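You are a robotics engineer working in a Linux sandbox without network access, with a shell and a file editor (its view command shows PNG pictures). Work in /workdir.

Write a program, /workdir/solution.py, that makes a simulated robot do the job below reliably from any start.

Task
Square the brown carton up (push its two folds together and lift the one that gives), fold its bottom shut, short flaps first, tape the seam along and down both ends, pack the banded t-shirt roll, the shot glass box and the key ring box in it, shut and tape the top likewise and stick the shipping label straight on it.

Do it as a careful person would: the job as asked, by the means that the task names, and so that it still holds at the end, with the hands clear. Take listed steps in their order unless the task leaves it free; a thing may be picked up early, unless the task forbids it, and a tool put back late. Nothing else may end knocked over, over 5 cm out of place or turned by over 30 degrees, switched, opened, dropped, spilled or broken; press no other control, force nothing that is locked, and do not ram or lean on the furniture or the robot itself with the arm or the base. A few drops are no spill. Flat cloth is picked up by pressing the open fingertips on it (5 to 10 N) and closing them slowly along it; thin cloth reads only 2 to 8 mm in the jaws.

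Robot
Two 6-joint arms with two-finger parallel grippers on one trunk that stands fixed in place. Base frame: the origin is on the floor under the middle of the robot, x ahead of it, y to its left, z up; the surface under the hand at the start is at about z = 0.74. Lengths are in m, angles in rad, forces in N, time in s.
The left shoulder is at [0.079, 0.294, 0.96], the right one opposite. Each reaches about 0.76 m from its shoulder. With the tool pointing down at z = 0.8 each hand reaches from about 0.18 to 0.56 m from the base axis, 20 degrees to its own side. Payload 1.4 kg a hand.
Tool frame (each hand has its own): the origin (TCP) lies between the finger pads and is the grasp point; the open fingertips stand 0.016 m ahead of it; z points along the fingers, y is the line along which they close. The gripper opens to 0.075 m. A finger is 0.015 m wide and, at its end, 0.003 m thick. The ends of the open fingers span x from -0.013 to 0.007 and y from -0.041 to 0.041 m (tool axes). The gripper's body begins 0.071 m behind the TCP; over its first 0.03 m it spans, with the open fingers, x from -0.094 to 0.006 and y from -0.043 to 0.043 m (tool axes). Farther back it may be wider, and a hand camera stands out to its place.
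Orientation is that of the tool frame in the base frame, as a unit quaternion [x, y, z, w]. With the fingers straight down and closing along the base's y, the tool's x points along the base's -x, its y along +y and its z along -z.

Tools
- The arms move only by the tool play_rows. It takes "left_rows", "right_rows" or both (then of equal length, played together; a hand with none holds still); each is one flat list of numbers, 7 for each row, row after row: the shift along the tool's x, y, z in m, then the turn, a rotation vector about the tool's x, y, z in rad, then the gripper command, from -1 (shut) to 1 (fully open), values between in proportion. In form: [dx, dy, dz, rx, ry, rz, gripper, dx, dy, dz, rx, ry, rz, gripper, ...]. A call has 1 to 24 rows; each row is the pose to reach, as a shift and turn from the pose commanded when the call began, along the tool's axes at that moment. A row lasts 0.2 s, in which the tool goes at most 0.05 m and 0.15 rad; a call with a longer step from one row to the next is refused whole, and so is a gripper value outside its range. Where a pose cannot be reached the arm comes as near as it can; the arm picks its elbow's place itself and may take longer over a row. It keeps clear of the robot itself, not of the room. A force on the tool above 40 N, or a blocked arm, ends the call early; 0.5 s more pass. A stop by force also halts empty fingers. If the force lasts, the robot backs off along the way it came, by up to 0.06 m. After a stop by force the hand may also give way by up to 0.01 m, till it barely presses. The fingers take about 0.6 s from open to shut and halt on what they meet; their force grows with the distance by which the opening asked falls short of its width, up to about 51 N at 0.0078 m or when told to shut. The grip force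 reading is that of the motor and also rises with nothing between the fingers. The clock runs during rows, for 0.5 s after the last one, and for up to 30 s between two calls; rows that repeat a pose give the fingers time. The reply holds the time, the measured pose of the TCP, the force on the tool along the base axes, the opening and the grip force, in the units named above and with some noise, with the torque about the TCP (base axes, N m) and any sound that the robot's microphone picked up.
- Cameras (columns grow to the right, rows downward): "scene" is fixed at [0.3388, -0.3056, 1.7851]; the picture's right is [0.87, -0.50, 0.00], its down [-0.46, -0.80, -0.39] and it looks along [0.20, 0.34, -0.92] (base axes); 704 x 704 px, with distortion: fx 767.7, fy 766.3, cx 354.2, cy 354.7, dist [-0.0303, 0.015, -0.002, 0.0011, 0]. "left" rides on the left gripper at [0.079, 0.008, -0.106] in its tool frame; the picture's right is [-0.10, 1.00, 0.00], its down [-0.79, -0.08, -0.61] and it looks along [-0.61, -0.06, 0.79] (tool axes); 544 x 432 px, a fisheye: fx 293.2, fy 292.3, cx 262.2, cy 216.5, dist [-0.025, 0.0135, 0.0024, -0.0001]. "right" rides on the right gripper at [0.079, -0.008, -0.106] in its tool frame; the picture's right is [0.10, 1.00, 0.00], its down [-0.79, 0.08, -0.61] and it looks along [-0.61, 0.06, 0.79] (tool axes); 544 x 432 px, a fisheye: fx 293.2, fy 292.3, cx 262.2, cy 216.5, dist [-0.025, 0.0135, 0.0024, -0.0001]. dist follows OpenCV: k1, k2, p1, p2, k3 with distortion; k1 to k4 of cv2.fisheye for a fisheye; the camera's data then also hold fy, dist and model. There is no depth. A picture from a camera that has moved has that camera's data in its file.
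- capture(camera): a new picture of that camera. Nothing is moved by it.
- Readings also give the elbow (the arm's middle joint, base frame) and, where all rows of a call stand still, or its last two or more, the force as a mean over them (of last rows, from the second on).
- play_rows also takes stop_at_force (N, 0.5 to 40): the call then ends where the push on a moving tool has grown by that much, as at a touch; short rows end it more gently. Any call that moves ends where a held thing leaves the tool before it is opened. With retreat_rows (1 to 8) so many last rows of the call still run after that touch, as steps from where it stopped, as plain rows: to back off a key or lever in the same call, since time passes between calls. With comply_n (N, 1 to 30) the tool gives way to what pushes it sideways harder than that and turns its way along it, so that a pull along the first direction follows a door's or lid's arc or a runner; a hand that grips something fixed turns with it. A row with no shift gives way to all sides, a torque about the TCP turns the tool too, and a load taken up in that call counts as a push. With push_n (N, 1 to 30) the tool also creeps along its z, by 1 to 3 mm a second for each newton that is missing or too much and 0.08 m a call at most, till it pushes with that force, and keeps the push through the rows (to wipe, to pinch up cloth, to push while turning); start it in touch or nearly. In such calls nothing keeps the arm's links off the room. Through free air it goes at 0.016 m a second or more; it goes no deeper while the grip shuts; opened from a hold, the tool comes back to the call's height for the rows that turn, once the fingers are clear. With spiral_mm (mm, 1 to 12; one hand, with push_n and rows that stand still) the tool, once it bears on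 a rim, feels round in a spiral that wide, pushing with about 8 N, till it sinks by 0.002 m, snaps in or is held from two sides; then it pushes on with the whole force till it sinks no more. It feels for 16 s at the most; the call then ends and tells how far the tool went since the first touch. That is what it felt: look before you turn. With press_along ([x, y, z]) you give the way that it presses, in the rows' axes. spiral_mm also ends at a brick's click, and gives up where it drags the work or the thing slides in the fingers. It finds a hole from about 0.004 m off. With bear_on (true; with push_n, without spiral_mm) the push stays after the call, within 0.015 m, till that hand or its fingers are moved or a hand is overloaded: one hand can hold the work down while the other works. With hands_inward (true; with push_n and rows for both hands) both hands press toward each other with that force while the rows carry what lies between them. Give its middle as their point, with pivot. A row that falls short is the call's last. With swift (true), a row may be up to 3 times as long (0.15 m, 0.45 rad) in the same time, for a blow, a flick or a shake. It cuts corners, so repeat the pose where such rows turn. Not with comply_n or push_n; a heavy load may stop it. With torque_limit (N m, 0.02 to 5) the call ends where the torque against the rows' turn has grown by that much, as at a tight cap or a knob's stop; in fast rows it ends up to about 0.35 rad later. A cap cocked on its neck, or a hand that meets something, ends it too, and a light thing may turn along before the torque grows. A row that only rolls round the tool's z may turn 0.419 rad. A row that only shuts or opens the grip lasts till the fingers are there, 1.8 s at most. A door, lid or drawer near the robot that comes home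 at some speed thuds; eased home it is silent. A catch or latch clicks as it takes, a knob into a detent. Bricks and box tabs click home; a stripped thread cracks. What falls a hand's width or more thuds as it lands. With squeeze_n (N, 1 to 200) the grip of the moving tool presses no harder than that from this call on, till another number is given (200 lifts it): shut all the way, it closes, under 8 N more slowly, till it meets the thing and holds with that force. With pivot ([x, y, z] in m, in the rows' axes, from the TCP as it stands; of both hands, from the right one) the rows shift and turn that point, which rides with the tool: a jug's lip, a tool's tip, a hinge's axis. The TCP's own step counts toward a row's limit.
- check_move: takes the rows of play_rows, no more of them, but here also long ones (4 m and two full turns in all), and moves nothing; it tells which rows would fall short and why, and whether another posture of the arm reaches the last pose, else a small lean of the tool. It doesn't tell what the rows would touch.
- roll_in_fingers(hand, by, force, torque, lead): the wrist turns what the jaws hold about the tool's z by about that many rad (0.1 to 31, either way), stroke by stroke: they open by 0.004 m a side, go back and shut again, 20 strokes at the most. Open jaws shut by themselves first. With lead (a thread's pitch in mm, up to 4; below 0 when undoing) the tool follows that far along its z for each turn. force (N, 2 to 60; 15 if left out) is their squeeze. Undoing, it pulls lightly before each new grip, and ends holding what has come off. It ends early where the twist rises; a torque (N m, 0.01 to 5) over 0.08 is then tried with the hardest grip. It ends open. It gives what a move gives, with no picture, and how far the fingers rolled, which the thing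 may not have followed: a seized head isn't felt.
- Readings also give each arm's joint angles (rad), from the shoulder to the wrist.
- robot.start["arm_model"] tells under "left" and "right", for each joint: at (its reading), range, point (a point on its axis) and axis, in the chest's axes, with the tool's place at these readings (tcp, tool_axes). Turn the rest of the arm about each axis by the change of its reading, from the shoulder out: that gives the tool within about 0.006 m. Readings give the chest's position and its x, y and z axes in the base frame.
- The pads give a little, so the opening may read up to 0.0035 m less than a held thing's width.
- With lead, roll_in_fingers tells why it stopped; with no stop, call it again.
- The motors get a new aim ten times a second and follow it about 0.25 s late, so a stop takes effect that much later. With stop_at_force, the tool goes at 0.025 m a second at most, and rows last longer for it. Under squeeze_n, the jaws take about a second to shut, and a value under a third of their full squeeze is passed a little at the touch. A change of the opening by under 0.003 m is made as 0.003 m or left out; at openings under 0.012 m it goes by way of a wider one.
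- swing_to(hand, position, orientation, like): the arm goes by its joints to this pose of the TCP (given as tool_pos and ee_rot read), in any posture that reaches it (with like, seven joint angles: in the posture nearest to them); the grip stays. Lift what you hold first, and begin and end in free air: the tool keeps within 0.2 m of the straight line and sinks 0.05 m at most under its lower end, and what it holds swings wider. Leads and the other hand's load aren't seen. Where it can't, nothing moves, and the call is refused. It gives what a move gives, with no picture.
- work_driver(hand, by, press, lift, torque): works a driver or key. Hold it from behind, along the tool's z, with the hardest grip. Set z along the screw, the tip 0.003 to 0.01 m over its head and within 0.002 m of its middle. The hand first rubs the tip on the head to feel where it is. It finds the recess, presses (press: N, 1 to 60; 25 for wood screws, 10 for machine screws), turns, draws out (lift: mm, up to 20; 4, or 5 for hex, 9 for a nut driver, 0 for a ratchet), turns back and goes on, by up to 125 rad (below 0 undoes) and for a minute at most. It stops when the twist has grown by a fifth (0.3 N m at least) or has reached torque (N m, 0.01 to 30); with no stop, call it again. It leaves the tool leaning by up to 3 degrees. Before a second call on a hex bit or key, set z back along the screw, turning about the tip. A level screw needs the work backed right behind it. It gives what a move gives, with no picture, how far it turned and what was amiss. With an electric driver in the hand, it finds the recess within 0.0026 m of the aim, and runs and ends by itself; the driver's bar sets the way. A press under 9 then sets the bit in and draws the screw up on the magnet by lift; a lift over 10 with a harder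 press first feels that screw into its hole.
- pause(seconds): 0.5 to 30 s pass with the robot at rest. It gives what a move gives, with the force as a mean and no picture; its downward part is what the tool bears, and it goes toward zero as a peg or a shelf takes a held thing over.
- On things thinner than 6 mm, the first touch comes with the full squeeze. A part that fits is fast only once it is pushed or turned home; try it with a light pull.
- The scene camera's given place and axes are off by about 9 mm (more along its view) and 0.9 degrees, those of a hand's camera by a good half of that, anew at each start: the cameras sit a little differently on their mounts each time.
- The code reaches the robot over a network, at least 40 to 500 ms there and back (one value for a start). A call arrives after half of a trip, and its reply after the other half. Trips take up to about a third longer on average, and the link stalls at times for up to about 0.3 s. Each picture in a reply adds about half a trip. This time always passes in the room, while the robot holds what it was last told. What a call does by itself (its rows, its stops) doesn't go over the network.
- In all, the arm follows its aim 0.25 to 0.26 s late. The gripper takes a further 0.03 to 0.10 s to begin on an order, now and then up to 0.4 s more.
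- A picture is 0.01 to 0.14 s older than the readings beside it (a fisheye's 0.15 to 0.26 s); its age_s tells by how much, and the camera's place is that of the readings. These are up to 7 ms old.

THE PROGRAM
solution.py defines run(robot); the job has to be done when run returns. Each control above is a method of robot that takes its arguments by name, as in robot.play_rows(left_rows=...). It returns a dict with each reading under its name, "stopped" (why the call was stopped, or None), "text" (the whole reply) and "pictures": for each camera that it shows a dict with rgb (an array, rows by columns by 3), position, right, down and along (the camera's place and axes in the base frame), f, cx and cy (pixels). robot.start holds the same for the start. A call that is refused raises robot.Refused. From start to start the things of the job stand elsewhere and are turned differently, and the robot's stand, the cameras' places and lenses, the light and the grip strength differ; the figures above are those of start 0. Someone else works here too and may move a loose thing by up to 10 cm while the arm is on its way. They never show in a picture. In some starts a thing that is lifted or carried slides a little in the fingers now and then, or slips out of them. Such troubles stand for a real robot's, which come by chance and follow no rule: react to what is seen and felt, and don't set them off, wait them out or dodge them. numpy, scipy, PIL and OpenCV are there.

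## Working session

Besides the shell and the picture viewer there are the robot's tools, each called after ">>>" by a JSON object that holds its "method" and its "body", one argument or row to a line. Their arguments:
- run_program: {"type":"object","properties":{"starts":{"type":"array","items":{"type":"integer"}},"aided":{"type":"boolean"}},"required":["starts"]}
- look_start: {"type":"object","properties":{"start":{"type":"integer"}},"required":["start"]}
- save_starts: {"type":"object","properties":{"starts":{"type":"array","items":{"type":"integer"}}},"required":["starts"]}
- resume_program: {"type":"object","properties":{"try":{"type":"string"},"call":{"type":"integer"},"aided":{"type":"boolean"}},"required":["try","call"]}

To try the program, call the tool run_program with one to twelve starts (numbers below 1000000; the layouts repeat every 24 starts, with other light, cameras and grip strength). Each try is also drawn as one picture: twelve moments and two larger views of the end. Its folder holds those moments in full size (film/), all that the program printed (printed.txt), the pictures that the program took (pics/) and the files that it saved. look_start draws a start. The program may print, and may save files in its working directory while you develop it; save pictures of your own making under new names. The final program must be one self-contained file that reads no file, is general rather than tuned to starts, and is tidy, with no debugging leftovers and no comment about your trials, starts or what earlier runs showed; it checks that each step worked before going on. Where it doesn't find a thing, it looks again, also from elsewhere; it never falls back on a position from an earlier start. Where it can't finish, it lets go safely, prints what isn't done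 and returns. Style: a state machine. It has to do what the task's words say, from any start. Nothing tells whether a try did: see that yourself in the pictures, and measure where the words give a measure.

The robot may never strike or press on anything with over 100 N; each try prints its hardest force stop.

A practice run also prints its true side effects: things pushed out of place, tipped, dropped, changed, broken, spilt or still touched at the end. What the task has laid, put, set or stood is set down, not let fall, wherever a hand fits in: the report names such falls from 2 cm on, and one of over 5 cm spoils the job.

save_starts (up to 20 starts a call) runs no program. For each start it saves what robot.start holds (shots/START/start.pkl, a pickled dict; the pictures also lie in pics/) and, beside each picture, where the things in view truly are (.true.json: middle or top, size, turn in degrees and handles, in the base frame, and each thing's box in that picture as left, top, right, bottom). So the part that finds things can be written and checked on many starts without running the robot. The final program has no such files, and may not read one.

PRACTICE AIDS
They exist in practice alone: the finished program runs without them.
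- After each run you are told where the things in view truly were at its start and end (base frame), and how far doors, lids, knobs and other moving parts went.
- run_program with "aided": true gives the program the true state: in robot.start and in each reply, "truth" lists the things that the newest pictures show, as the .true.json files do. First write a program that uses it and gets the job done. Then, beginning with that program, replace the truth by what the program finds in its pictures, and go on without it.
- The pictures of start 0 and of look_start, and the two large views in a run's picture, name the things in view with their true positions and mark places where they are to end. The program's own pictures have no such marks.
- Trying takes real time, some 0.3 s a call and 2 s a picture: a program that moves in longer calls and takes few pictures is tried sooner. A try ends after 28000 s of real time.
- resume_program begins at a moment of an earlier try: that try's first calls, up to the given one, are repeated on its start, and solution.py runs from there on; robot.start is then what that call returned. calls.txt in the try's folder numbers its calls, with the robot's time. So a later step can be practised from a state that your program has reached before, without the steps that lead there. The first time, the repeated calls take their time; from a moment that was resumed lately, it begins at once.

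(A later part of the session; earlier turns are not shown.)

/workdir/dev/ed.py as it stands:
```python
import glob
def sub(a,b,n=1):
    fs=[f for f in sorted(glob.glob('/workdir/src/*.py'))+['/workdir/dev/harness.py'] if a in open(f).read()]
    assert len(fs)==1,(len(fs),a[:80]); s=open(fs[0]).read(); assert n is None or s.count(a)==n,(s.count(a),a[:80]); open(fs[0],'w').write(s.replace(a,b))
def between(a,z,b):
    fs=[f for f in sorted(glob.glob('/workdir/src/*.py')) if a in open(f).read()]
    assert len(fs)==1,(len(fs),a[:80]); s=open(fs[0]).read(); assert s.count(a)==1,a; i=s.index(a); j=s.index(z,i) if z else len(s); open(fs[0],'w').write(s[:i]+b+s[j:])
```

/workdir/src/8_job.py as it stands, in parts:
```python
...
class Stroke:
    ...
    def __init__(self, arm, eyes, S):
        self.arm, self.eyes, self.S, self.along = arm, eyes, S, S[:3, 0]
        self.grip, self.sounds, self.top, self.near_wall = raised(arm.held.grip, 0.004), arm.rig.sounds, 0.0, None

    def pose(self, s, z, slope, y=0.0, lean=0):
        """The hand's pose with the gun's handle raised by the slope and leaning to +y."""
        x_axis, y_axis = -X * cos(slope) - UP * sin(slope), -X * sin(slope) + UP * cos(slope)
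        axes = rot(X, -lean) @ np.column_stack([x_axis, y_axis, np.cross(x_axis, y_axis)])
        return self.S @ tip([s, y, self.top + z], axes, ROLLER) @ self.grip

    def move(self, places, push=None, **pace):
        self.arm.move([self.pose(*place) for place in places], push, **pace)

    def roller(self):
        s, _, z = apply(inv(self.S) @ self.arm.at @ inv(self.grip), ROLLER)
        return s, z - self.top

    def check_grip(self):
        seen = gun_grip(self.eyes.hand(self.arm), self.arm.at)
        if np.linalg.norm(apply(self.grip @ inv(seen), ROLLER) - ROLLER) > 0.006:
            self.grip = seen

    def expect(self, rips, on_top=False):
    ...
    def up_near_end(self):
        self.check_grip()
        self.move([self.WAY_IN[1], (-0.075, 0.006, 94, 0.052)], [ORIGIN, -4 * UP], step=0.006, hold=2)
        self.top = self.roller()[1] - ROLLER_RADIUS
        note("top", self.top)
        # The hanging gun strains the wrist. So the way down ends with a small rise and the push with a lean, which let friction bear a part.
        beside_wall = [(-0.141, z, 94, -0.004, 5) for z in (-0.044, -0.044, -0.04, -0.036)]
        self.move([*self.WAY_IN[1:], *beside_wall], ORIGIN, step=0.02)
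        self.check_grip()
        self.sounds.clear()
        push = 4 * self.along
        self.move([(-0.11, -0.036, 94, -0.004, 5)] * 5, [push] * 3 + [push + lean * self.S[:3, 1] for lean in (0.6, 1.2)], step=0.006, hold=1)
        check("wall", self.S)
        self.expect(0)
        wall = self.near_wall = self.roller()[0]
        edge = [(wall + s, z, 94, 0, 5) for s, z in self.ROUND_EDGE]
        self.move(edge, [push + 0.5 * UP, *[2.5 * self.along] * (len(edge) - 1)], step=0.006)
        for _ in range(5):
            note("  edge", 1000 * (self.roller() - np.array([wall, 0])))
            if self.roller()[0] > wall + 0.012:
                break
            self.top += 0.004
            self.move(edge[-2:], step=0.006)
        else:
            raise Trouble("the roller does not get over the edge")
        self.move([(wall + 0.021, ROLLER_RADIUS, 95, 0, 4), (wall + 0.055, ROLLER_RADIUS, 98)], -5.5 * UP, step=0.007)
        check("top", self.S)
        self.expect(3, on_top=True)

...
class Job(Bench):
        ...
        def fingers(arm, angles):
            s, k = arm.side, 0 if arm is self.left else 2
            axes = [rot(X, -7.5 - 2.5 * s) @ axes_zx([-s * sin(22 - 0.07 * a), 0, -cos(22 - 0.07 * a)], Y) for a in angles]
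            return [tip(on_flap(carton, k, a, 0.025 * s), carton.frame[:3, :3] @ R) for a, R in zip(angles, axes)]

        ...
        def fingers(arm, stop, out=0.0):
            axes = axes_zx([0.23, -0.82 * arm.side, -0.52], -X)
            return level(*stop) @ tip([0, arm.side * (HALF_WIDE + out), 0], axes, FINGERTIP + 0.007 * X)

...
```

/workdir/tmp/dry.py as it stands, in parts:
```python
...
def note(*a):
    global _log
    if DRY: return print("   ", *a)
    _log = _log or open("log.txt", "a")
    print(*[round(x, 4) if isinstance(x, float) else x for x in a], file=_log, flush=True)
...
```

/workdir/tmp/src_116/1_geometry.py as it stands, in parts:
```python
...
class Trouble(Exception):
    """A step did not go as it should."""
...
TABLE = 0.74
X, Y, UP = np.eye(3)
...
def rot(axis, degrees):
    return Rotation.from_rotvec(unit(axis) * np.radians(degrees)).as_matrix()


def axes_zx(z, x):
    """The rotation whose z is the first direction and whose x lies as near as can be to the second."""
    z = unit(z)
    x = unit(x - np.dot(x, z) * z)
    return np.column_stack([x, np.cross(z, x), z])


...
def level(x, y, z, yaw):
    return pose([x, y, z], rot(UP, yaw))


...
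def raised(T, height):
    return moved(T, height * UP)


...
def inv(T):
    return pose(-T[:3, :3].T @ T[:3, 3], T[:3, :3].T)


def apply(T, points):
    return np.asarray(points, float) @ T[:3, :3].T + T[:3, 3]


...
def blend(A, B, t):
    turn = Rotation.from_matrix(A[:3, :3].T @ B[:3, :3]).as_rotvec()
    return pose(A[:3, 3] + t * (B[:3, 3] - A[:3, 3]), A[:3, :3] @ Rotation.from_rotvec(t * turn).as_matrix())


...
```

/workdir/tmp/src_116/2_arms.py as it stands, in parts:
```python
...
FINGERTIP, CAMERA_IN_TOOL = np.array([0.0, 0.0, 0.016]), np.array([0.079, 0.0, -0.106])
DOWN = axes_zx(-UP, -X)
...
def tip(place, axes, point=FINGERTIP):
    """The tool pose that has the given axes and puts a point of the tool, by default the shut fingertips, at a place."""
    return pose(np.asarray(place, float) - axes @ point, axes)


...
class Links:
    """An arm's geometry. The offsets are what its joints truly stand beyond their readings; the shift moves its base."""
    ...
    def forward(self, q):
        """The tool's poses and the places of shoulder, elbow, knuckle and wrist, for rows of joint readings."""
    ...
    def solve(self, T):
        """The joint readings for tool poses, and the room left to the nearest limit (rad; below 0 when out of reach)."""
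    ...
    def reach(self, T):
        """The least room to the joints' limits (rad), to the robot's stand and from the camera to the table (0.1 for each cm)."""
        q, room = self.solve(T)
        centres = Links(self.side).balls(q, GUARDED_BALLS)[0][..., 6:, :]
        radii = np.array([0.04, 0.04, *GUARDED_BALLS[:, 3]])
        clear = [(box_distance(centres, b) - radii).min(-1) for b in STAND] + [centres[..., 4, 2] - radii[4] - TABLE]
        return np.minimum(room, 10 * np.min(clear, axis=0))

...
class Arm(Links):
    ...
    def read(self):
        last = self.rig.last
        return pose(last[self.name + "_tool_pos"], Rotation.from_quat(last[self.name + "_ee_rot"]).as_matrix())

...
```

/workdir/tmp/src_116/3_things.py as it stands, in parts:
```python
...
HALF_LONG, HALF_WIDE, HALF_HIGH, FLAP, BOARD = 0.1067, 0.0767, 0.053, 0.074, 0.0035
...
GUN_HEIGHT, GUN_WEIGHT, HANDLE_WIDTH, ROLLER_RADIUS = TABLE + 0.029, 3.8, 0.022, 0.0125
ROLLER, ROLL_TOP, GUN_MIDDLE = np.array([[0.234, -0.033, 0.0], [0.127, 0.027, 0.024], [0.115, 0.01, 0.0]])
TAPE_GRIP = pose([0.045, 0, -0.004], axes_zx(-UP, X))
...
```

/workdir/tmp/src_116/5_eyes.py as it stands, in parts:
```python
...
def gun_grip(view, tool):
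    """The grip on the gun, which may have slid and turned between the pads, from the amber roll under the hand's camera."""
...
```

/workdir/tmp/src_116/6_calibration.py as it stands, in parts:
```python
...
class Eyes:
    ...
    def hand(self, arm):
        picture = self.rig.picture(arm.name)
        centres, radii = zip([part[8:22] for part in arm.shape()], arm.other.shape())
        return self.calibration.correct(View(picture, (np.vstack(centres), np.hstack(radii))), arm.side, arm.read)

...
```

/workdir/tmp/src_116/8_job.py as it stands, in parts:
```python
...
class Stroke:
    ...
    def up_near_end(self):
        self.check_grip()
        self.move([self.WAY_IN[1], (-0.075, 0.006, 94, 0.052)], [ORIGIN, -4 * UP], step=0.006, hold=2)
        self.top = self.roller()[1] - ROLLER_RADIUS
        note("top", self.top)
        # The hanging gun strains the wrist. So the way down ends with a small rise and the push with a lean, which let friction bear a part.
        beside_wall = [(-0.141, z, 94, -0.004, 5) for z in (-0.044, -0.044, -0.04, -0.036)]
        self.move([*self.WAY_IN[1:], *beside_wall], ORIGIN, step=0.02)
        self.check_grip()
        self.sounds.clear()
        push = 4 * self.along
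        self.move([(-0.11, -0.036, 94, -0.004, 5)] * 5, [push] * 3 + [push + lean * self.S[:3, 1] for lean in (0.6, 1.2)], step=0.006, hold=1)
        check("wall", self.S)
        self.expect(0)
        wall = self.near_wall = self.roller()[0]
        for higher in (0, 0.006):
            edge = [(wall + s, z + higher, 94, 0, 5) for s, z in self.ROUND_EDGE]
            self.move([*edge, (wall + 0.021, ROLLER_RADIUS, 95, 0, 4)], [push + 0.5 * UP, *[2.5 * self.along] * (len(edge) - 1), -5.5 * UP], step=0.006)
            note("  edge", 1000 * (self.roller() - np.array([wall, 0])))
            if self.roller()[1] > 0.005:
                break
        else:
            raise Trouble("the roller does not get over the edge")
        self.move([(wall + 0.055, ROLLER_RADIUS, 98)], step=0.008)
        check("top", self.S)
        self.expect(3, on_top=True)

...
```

```bash
cd /workdir; grep -c snap runs/116_*/log.txt
```

```text
runs/116_start111/log.txt:5
runs/116_start113/log.txt:6
runs/116_start114/log.txt:4
runs/116_start115/log.txt:3
runs/116_start116/log.txt:3
runs/116_start117/log.txt:3
runs/116_start118/log.txt:3
runs/116_start119/log.txt:6
runs/116_start120/log.txt:2
runs/116_start121/log.txt:3
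runs/116_start122/log.txt:2
runs/116_start247/log.txt:4
```

```bash
cd /workdir; cat tmp/t2.py; python3 tmp/t2.py 2>&1 | tail -40; grep -n "def gun_grip" -A32 src/5_eyes.py; grep -n "GUN\|ROLLER\|TAPE_GRIP" src/3_things.py
```

```text
import glob,re
def nums(s): return [float(x) for x in re.findall(r'-?\d+\.?\d*',s)]
rows=[]
for d in sorted(glob.glob('/workdir/runs/11[236]_*')):
    L=open(d+'/log.txt').read().split('\n'); cur=None
    for l in L:
        if l.startswith('== tape'): cur=dict(d=d[-12:].replace('_start',':').strip('/'),g=[],edge=[],roller=[]); rows.append(cur)
        elif l.startswith('=='): cur=None
        if cur is None: continue
        if 'gun_grip' in l: cur['g'].append(nums(l.split('off')[1]))
        if l.startswith('top '): cur['top']=1000*float(l.split()[1])
        if 'check wall' in l and 'true roller' in l: cur['tw']=nums(l.split('true roller')[1]); cur['z']=nums(l.split(' c ')[1])[2]; cur['c']=nums(l.split(' c ')[1])[:4]
        if 'check top' in l and 'true roller' in l: cur['tt']=nums(l.split('true roller')[1])
        if l.startswith('roller'): cur['roller'].append(nums(l))
        if l.startswith('  edge'): cur['edge'].append(nums(l))
        if 'TROUBLE' in l: cur['T']='TROUBLE'
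for end in (0,1):
  for r in rows:
    if 'tw' in r and 'tt' in r and (r['z']<0.8)==end:
        print('%-8s'%r['d'],'top %4.1f'%r['top'],'gx %4.1f %4.1f %4.1f gz %5.1f'%(r['g'][0][0],r['g'][1][0],r['g'][2][0] if len(r['g'])>2 else 0,r['g'][1][2]),'wall z %3.0f true %3.0f y %3.0f'%(r['roller'][0][1],r['tw'][2],r['tw'][1]),'| top z %4.1f true %2.0f'%(r['roller'][1][1],r['tt'][2]),'edge',[tuple(round(x) for x in e) for e in r['edge']],r.get('T',''))
  print()
116:119  top  0.0 gx  1.2  0.2  0.7 gz -12.8 wall z -46 true -48 y  11 | top z 11.5 true 13 edge [(28, 12)] 
116:120  top -2.1 gx  0.3 -0.1 -0.5 gz  -4.1 wall z -44 true -48 y   0 | top z 11.8 true 13 edge [(26, 13)] 
116:121  top -3.8 gx  0.7  0.8  0.5 gz  -2.4 wall z -47 true -51 y   6 | top z 12.1 true 12 edge [(26, 13)] 
116:122  top -2.9 gx -1.2 -0.8 -0.8 gz  -1.8 wall z -45 true -48 y   4 | top z 11.3 true 12 edge [(27, 13)] 
116:247  top -1.3 gx  1.4  1.2  1.2 gz -18.5 wall z -44 true -47 y  13 | top z 11.8 true 13 edge [(28, 11)] 

112:100  top -2.5 gx  1.4  2.0  1.3 gz  -3.4 wall z -44 true -45 y   6 | top z 11.9 true 12 edge [(28, 12)] 
112:101  top -4.5 gx  0.7  1.1  1.1 gz  -5.2 wall z -46 true -48 y   5 | top z 11.0 true 12 edge [(27, 12)] 
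112:103  top -3.1 gx -0.1  0.5  0.1 gz  -1.6 wall z -46 true -48 y   8 | top z 11.8 true 12 edge [(24, 13)] 
112:21   top -3.2 gx  0.9  0.5  1.2 gz   8.8 wall z -41 true -43 y  -6 | top z 11.8 true 12 edge [(26, 12)] 
112:210  top -5.6 gx  2.8  3.1  2.9 gz  -9.3 wall z -47 true -49 y   9 | top z 11.7 true 13 edge [(29, 12)] 
112:218  top -0.5 gx  4.3  4.6  4.3 gz  -1.3 wall z -48 true -50 y   5 | top z 11.2 true 12 edge [(23, 12)] 
112:220  top  0.1 gx  2.3  2.6  2.4 gz  -2.8 wall z -45 true -47 y   1 | top z 11.8 true 12 edge [(30, 13)] 
112:23   top -3.0 gx  4.9  4.8  4.3 gz -13.8 wall z -46 true -48 y  10 | top z 12.2 true 13 edge [(29, 12)] 
112:251  top -2.6 gx  5.1  5.3  4.9 gz   2.1 wall z -42 true -43 y   2 | top z 11.3 true 12 edge [(27, 12)] 
112:256  top -1.0 gx  3.9  3.7  3.5 gz   0.9 wall z -44 true -46 y   1 | top z 11.8 true 12 edge [(28, 13)] 
113:100  top -2.0 gx  2.0  1.7  2.1 gz  -0.3 wall z -42 true -45 y   3 | top z 11.9 true 13 edge [(28, 12)] 
113:102  top -0.8 gx  1.9  2.1  1.3 gz   3.5 wall z -44 true -45 y  -2 | top z 10.0 true 13 edge [(28, 10)] 
113:104  top -3.4 gx -2.1 -1.7 -2.0 gz   4.7 wall z -42 true -44 y   2 | top z 11.6 true 12 edge [(28, 12)] 
113:105  top -5.5 gx -0.3 -0.3 -0.7 gz   1.0 wall z -43 true -45 y   7 | top z 11.5 true 13 edge [(29, 13)] 
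113:106  top -0.2 gx  2.5  2.4  2.2 gz  -7.6 wall z -45 true -48 y   1 | top z 12.1 true 13 edge [(27, 13)] 
113:107  top  4.0 gx  5.4  5.7  6.0 gz  -4.1 wall z -44 true -46 y   4 | top z 12.0 true 13 edge [(28, 13)] 
113:108  top -3.6 gx  1.3  2.7  1.9 gz -11.0 wall z -46 true -48 y   6 | top z 11.5 true 13 edge [(28, 12)] 
113:109  top -3.5 gx  2.3  2.4  2.0 gz  -9.2 wall z -42 true -44 y   5 | top z 11.8 true 13 edge [(30, 12)] 
113:110  top -4.1 gx  0.6  1.7  0.9 gz  -6.0 wall z -43 true -45 y   0 | top z 11.6 true 12 edge [(30, 12)] 
113:112  top -3.0 gx  0.7  0.5  0.7 gz  -9.0 wall z -44 true -47 y   2 | top z 11.6 true 13 edge [(29, 12)] 
116:113  top -2.3 gx  1.5  7.2  0.0 gz  -6.0 wall z -48 true -58 y  10 | top z 18.1 true 13 edge [(-4, -44), (28, 19)] TROUBLE
116:113  top -1.2 gx  2.6  2.4  1.8 gz -10.2 wall z -46 true -46 y   5 | top z  9.7 true 13 edge [(26, 10)] 
116:114  top -3.5 gx  2.7  2.9  2.6 gz  -7.5 wall z -45 true -48 y   0 | top z 11.9 true 12 edge [(25, 12)] 
116:115  top -4.8 gx  6.7  6.8  6.9 gz -13.4 wall z -45 true -48 y   6 | top z 11.6 true 13 edge [(27, 12)] 
116:116  top -3.8 gx -0.2 -0.3 -0.5 gz  -1.4 wall z -43 true -45 y   6 | top z 11.6 true 13 edge [(30, 12)] 
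116:117  top -2.8 gx  1.9  1.7  1.3 gz  -8.1 wall z -45 true -48 y   0 | top z 12.3 true 13 edge [(28, 13)] 
116:118  top -3.9 gx  0.6  0.9  0.2 gz  -2.0 wall z -43 true -45 y   7 | top z 11.7 true 12 edge [(29, 13)] 
116:119  top -3.0 gx  4.1  3.9  0.0 gz -12.5 wall z -44 true -52 y   9 | top z 19.0 true 12 edge [(-3, -43), (21, 20)] TROUBLE
116:119  top -2.8 gx  2.9  3.2  2.9 gz -13.3 wall z -45 true -47 y  10 | top z 12.0 true 12 edge [(26, 12)] 
116:120  top -3.0 gx  0.9  1.3  1.0 gz  -6.2 wall z -44 true -46 y   2 | top z 11.8 true 13 edge [(28, 12)] 
116:121  top -6.0 gx -0.1  0.3  0.1 gz  -2.9 wall z -46 true -48 y   6 | top z 11.8 true 12 edge [(26, 13)] 
116:122  top -3.7 gx -0.1  0.7  0.3 gz  -3.9 wall z -47 true -49 y   6 | top z 11.3 true 12 edge [(24, 12)] 
116:247  top -3.2 gx  3.7  3.4  3.2 gz -15.3 wall z -42 true -44 y  10 | top z 11.6 true 13 edge [(27, 11)] 

163:def gun_grip(view, tool):
164-    """The grip on the gun, which may have slid and turned between the pads, from the amber roll under the hand's camera."""
165-    gun, ring = tool @ inv(TAPE_GRIP), np.array([heading(a) for a in range(0, 360, 6)])
166-
167-    def slip(x, y, turn):
168-        return pose(TAPE_GRIP[:3, 3] + [x, y, 0], rot(Y, turn)) @ pose(-TAPE_GRIP[:3, 3])
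169-
170-    def contrast(slips, width):
171-        circles = ROLL_TOP + ring[:, None] * np.array([[0.0535 - width], [0.0535 + width]])
172-        points = np.array([apply(gun @ slip(*numbers), circles) for numbers in slips])
173-        step, shown = np.diff(view.sample(view.tones, points), axis=-2)[..., 0, :], ~view.outside(points, 12).any(-1)
174-        return (np.clip(np.abs(step[..., 0]) - step[..., 2], -0.3, 0.6) * shown).sum(-1) / (shown.sum(-1) + 3)
175-
176-    slips = grid(np.linspace(-0.018, 0.018, 13), (-0.002, 0.001), range(-15, 16, 3))
177-    best = slips[np.argmax(contrast(slips, 0.002))]
178-    for width in (0.001, 0.0005, 0.00025):
179-        best = polish(lambda tries: contrast(tries, width), best, (width, width, 1000 * width), 3)[0]
180-    if contrast([best], 0.001)[0] < 0.36:
181-        raise Trouble("the tape gun does not sit in the hand as it should")
182-    return inv(slip(*best)) @ TAPE_GRIP
183-
184-
185-def clutter_map(views, boxes):
186-    """For each cell of the table, the distance to the nearest cell that no view shows bare or under one of the boxes."""
187-    cells = grid(*[corner + MAP_CELL * np.arange(n) for corner, n in zip(MAP_CORNER, MAP_SHAPE)], [TABLE])
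188-    bare, known = np.zeros(len(cells), bool), np.zeros(len(cells), bool)
189-    for view in views:
190-        light = cv2.GaussianBlur(np.log(view.rgb.astype(np.float32).mean(-1) + 8), (0, 0), 1.0)
191-        slope = np.hypot(cv2.Sobel(light, -1, 1, 0), cv2.Sobel(light, -1, 0, 1)) / 8
192-        shown, brightness = view.shows(cells), view.sample(light, cells)
193-        smooth = shown & (view.sample(cv2.dilate(slope, np.ones((3, 3))), cells) < 0.09)
194-        bare |= smooth & (brightness > np.percentile(brightness[smooth], 70) - 0.85)
195-        known |= np.any([view.behind(cells, shape, 0.014) for shape in boxes], 0) & ~view.outside(cells)
69:CARTON, GUN, LABEL = "carton", "tape gun", "label"
72:GUN_HEIGHT, GUN_WEIGHT, HANDLE_WIDTH, ROLLER_RADIUS = TABLE + 0.029, 3.8, 0.022, 0.0125
73:ROLLER, ROLL_TOP, GUN_MIDDLE = np.array([[0.234, -0.033, 0.0], [0.127, 0.027, 0.024], [0.115, 0.01, 0.0]])
74:TAPE_GRIP = pose([0.045, 0, -0.004], axes_zx(-UP, X))
75:GUN_BALLS = np.array([[-0.045, 0, 0, 0.02], [-0.015, 0, 0, 0.02], [0.015, 0, 0, 0.02], [0.05, 0, 0, 0.02], [0.127, 0.027, 0, 0.058],
81:HEIGHTS = {GUN: GUN_HEIGHT, LABEL: LABEL_HEIGHT}
86:    if name == GUN:
```

```bash
cd /workdir; cat > tmp/e.py <<'EOF'
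exec(open('/workdir/dev/ed.py').read())
sub('''        edge = [(wall + s, z, 94, 0, 5) for s, z in self.ROUND_EDGE]
        self.move(edge, [push + 0.5 * UP, *[2.5 * self.along] * (len(edge) - 1)], step=0.006)
        for _ in range(5):
            note("  edge", 1000 * (self.roller() - np.array([wall, 0])))
            if self.roller()[0] > wall + 0.012:
                break
            self.top += 0.004
            self.move(edge[-2:], step=0.006)
        else:
            raise Trouble("the roller does not get over the edge")
        self.move([(wall + 0.021, ROLLER_RADIUS, 95, 0, 4), (wall + 0.055, ROLLER_RADIUS, 98)], -5.5 * UP, step=0.007)
''', '''        for higher in (0, 0.006):
            edge = [(wall + s, z + higher, 94, 0, 5) for s, z in self.ROUND_EDGE]
            self.move([*edge, (wall + 0.021, ROLLER_RADIUS, 95, 0, 4)], [push + 0.5 * UP, *[2.5 * self.along] * (len(edge) - 1), -5.5 * UP], step=0.006)
            note("  edge", 1000 * (self.roller() - np.array([wall, 0])))
            if self.roller()[1] > 0.005:
                break
        else:
            raise Trouble("the roller does not get over the edge")
        self.move([(wall + 0.055, ROLLER_RADIUS, 98)], step=0.008)
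''')
EOF
python3 tmp/e.py; python3 - <<'EOF'
import glob,re,numpy as np
D=[]
for d in sorted(glob.glob('/workdir/runs/11[236]_*')):
    cur=None
    for l in open(d+'/log.txt'):
        if l.startswith('== tape'): cur=[]; D.append((d[-12:],cur))
        elif l.startswith('=='): cur=None
        if cur is not None and 'gun_grip' in l: cur.append([float(x) for x in re.findall(r'-?\d+\.?\d*',l.split('off')[1])])
for k in (1,2,3):
    A=np.array([np.subtract(c[k],c[k-1]) for d,c in D if len(c)>k])
    print(k,len(A),'mean',A.mean(0).round(1),'sd',A.std(0).round(1),'max',np.abs(A).max(0).round(1))
    print([ (d,np.subtract(c[k],c[k-1]).round(1).tolist()) for d,c in D if len(c)>k and (np.abs(np.subtract(c[k],c[k-1]))>[2,2,5]).any()])
A=np.array([c[0] for d,c in D if c]); print(A.mean(0),A.std(0))
EOF
```

```text
1 70 mean [0.2 0.1 0.1] sd [0.8 0.4 1.1] max [5.7 1.  3. ]
[('112_start220', [2.3, -0.9, 0.0]), ('116_start113', [5.7, 0.8, 2.2])]
2 68 mean [-0.2  0.2 -0.4] sd [0.4 0.5 1.1] max [1.  1.4 4.1]
[]
3 67 mean [-0.1  0.1  0. ] sd [0.4 0.3 0.9] max [1.  0.8 2. ]
[]
[ 1.92957746 -1.01830986 -6.17323944] [1.98773665 1.01430749 7.8045122 ]
```

```bash
cd /workdir; python3 - <<'EOF'
import glob,re,numpy as np
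def nums(s): return [float(x) for x in re.findall(r'-?\d+\.?\d*',s)]
D=[]
for d in sorted(glob.glob('/workdir/runs/11[236]_*')):
    cur=None
    for l in open(d+'/log.txt'):
        if l.startswith('== tape'): cur=dict(d=d[-12:],g=[]); D.append(cur)
        elif l.startswith('=='): cur=None
        if cur is None: continue
        if 'gun_grip' in l: cur['g'].append(nums(l.split('off')[1]))
        for k in ('wall','top','mid','down'):
            if 'check '+k in l and 'true roller' in l: cur[k]=nums(l.split('true roller')[1])
for i,k in ((1,'wall'),(1,'top'),(2,'mid'),(3,'down')):
    rows=[]
    for c in D:
        if k in c and len(c['g'])>i:
            used=np.array([0,0,-4.0]) # nominal
            for g in c['g'][:i+1]:
                if np.linalg.norm(np.subtract(g,used))>6: used=np.array(g)
            rows.append((c['g'][i][2],used[2],c[k][1]))
    A=np.array(rows); 
    X=np.column_stack([np.ones(len(A)),A[:,0],A[:,1]]); b=np.linalg.lstsq(X,A[:,2],rcond=None)[0]
    print(k,len(A),'y mean %.1f sd %.1f range %d..%d'%(A[:,2].mean(),A[:,2].std(),A[:,2].min(),A[:,2].max()),'fit const, seen, used',b.round(2),'resid',(A[:,2]-X@b).std().round(1))
EOF
python3 - <<'EOF'
exec(open('/workdir/dev/lib.py').read())
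g=raised(TAPE_GRIP,0.004); print(1000*(apply(TAPE_GRIP@inv(g),ROLLER)-ROLLER))
EOF
```

```text
wall 70 y mean 3.9 sd 3.9 range -6..13 fit const, seen, used [ 1.06  0.55 -1.1 ] resid 2.0
top 70 y mean -1.2 sd 3.2 range -9..6 fit const, seen, used [-3.06  0.59 -0.97] resid 2.0
mid 68 y mean 0.2 sd 3.3 range -6..8 fit const, seen, used [-1.78  0.52 -0.96] resid 1.8
down 67 y mean 0.4 sd 7.0 range -8..33 fit const, seen, used [-3.79  0.41 -1.25] resid 5.0
[ 0.  0. -4.]
```

```bash
cd /workdir; cat > tmp/e.py <<'EOF'
exec(open('/workdir/dev/ed.py').read())
sub('''        self.grip, self.sounds, self.top, self.near_wall = raised(arm.held.grip, 0.004), arm.rig.sounds, 0.0, None
''','''        self.grip, self.seen_grip = raised(arm.held.grip, 0.004), None
        self.sounds, self.top, self.near_wall = arm.rig.sounds, 0.0, None
''')
sub('''        seen = gun_grip(self.eyes.hand(self.arm), self.arm.at)
        if np.linalg.norm(apply(self.grip @ inv(seen), ROLLER) - ROLLER) > 0.006:
            self.grip = seen
''','''        """Allows for what the gun has slid in the fingers. Part of what the first look shows is the camera's own error."""
        seen = gun_grip(self.eyes.hand(self.arm), self.arm.at)
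        if self.seen_grip is None:
            slid = np.linalg.norm(apply(self.grip @ inv(seen), ROLLER) - ROLLER)
            self.grip = blend(self.grip, seen, 1 - 0.007 / max(slid, 0.0155))
        else:
            self.grip = self.grip @ inv(self.seen_grip) @ seen
        self.seen_grip = seen
''')
EOF
python3 tmp/e.py; dev/dryall 0 1 2 5 7 9 2>&1 | tail -30
```

```text
start 0 [0. 0.]
    !!CLUTTER park 1709:pick_up right -0.007
    !!CLUTTER park 1709:grip<pick_up right -0.007
    ** TROUBLE turn_over #256 the right hand cannot reach ['turn_over:2125', 'travel:1257', 'travel:434']
    == END turn_over #256 t=472
start 1 [0.   0.05]
    !!HIT park 1709:pick_up right label -0.006
    !!HIT park 1709:grip<pick_up right label -0.002
start 2 [-0.05 -0.05]
start 5 [-0.05  0.05]
    !!CLUTTER park 1709:pick_up right -0.013
    !!CLUTTER park 1709:grip<pick_up right -0.013
start 7 [-0.05 -0.1 ]
    !!HIT square_up 1832:travel<travel right label -0.008
    !!HIT square_up 1836: right label -0.008
    !!HIT square_up 1837: right label -0.012
start 9 [-0.05 -0.05]
```

```bash
cd /workdir; cat tmp/t3.py; cat > tmp/t5.py <<'EOF'
exec(open('/workdir/dev/lib.py').read())
def fingers(side, stop, out=0.0, lag=0):
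    axes = rot(UP,-lag)@axes_zx([0.23, -0.82 * side, -0.52], -X)
    return level(*stop) @ tip([0, side * (HALF_WIDE + out), 0], axes, FINGERTIP + 0.007 * X)
for lag in (0,4,8,12):
  for spot in ((0.43,0.012,23),(0.425,0.008,26.5),(0.433,0.004,31),(0.435,0.012,27)):
    F=level(spot[0],spot[1],TABLE+HALF_HIGH,spot[2]); first=(*apply(F,[0.014,0,-0.038]),spot[2]); out=[]
    for side in (1,-1):
        r=[]
        for o4,o6 in ((0,0),(0.1,0),(-0.1,0),(0,.1),(0,-.1)):
            L=Links(side,np.array([0,0,0,o4,0,o6])); T0=level(0.35,0.3*side,0.85,0)@pose(axes=DOWN)
            q=Links(side).solve(T0)[0]; L=Links(side,L.offsets,T0[:3,3]-L.forward(q)[0][:3,3])
            r.append(min(L.reach(fingers(side,first,o,lag)) for o in (0.03,0,-0.01)))
        out.append(np.round(r,2))
    print(lag,spot,out, Links(-1).solve(fingers(-1,first,0.03,lag))[0].round(2))
EOF
python3 tmp/t5.py
```

```text
exec(open('/workdir/dev/lib.py').read())
import types
cks=[]
for d in rundirs(112,113,116):
    f=sorted(glob.glob(d+'/ck_*_survey.pkl'))
    if f: 
        a=pickle.load(open(f[0],'rb'))['arms']; cks.append((d[-3:],[Links(x['side'],x['offsets'],x['base']-np.array([0.06,0.3*x['side'],0.96])) for x in a]))
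def stroke(S,gz=-0.007):
    st=Stroke.__new__(Stroke); st.S=S; st.top=0; st.grip=raised(TAPE_GRIP,0.004)@pose(axes=rot(X,0)); 
    return st
near_=[*Stroke.WAY_IN,(-0.141,-0.044,94,-0.004,5),(-0.11,-0.036,94,-0.004,5),(-0.1,0.017,94,0,5),(-0.06,0.0125,98),(0,0.0125,90)]
far_=[(0.06,0.017,50),(0.125,0.02,42),(0.125,-0.04,42),(0.16,-0.03,55),(0.15,0.05,60)]
def margins(L,R,x,y,yaw,z):
    S=level(x,y,z,yaw); st=stroke(S)
    n=L.reach(np.array([st.pose(*p) for p in near_])); f=L.reach(np.array([st.pose(*p) for p in far_]))
    h=R.reach(np.array([hold_pose(S,[-0.055,-0.005,0],45,55),hold_pose(S,[-0.07,-0.10,0.03],55,45),hold_pose(S,[0.067-0.029,0.0,0],55,42)]))
    return n.min(),f.min(),h.min(),n.argmin(),f.argmin()
for z in (0.918,0.846):
    print('z',z)
    for x,y,yaw in [(0.43,0.012,23),(0.42,0.012,23),(0.41,0.012,23),(0.40,0.012,23),(0.42,0.012,27),(0.41,0.012,27),(0.42,0.03,23),(0.41,0.03,23),(0.41,0.03,27),(0.42,-0.005,27),(0.41,0.03,19),(0.445,0.012,20)]:
        M=np.array([margins(L,R,x,y,yaw,z) for _,(L,R) in cks])
        print((x,y,yaw),'near min %.2f med %.2f'%(M[:,0].min(),np.median(M[:,0])),'far min %.2f med %.2f'%(M[:,1].min(),np.median(M[:,1])),'hold %.2f'%M[:,2].min(),np.bincount(M[:,3].astype(int)),np.bincount(M[:,4].astype(int)))
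0 (0.43, 0.012, 23) [array([0.39, 0.4 , 0.36, 0.28, 0.5 ]), array([0.39, 0.33, 0.16, 0.28, 0.45])] [ 0.15  1.25  1.02  0.83  0.55 -0.1 ]
0 (0.425, 0.008, 26.5) [array([0.39, 0.26, 0.34, 0.28, 0.44]), array([ 0.26,  0.32, -0.04,  0.26,  0.26])] [ 0.16  1.35  0.83  1.02  0.55 -0.21]
0 (0.433, 0.004, 31) [array([0.34, 0.16, 0.32, 0.28, 0.34]), array([-0.16,  0.14, -0.45, -0.16, -0.16])] [ 0.16  1.63  0.24  1.44  0.56 -0.34]
0 (0.435, 0.012, 27) [array([0.39, 0.29, 0.34, 0.28, 0.47]), array([ 0.11,  0.32, -0.19,  0.11,  0.1 ])] [ 0.16  1.45  0.61  1.14  0.55 -0.21]
4 (0.43, 0.012, 23) [array([0.39, 0.43, 0.37, 0.28, 0.5 ]), array([0.39, 0.34, 0.38, 0.28, 0.5 ])] [0.15 1.18 1.19 0.64 0.55 0.02]
4 (0.425, 0.008, 26.5) [array([0.39, 0.35, 0.35, 0.28, 0.5 ]), array([0.39, 0.33, 0.18, 0.28, 0.47])] [ 0.15  1.25  1.03  0.81  0.55 -0.09]
4 (0.433, 0.004, 31) [array([0.39, 0.24, 0.34, 0.28, 0.42]), array([ 0.06,  0.32, -0.24,  0.06,  0.05])] [ 0.15  1.5   0.51  1.21  0.55 -0.23]
4 (0.435, 0.012, 27) [array([0.39, 0.38, 0.35, 0.28, 0.5 ]), array([0.33, 0.33, 0.03, 0.28, 0.32])] [ 0.16  1.31  0.89  0.89  0.55 -0.09]
8 (0.43, 0.012, 23) [array([0.39, 0.42, 0.38, 0.28, 0.5 ]), array([0.39, 0.35, 0.45, 0.28, 0.5 ])] [0.14 1.11 1.33 0.46 0.57 0.14]
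8 (0.425, 0.008, 26.5) [array([0.39, 0.44, 0.37, 0.28, 0.5 ]), array([0.39, 0.34, 0.4 , 0.28, 0.5 ])] [0.14 1.17 1.2  0.62 0.56 0.03]
8 (0.433, 0.004, 31) [array([0.39, 0.33, 0.35, 0.28, 0.5 ]), array([ 0.27,  0.33, -0.03,  0.27,  0.27])] [ 0.15  1.34  0.84  0.93  0.55 -0.11]
8 (0.435, 0.012, 27) [array([0.39, 0.44, 0.37, 0.28, 0.5 ]), array([0.39, 0.34, 0.25, 0.28, 0.5 ])] [0.15 1.22 1.09 0.68 0.56 0.03]
12 (0.43, 0.012, 23) [array([0.39, 0.41, 0.39, 0.28, 0.5 ]), array([0.39, 0.36, 0.44, 0.28, 0.5 ])] [0.14 1.06 1.46 0.28 0.59 0.26]
12 (0.425, 0.008, 26.5) [array([0.39, 0.42, 0.38, 0.28, 0.5 ]), array([0.39, 0.35, 0.45, 0.28, 0.5 ])] [0.14 1.11 1.34 0.44 0.57 0.15]
12 (0.433, 0.004, 31) [array([0.39, 0.42, 0.36, 0.28, 0.5 ]), array([0.39, 0.34, 0.19, 0.28, 0.49])] [0.14 1.24 1.04 0.72 0.55 0.01]
12 (0.435, 0.012, 27) [array([0.39, 0.42, 0.38, 0.28, 0.5 ]), array([0.39, 0.35, 0.45, 0.28, 0.5 ])] [0.15 1.15 1.24 0.49 0.57 0.15]
```

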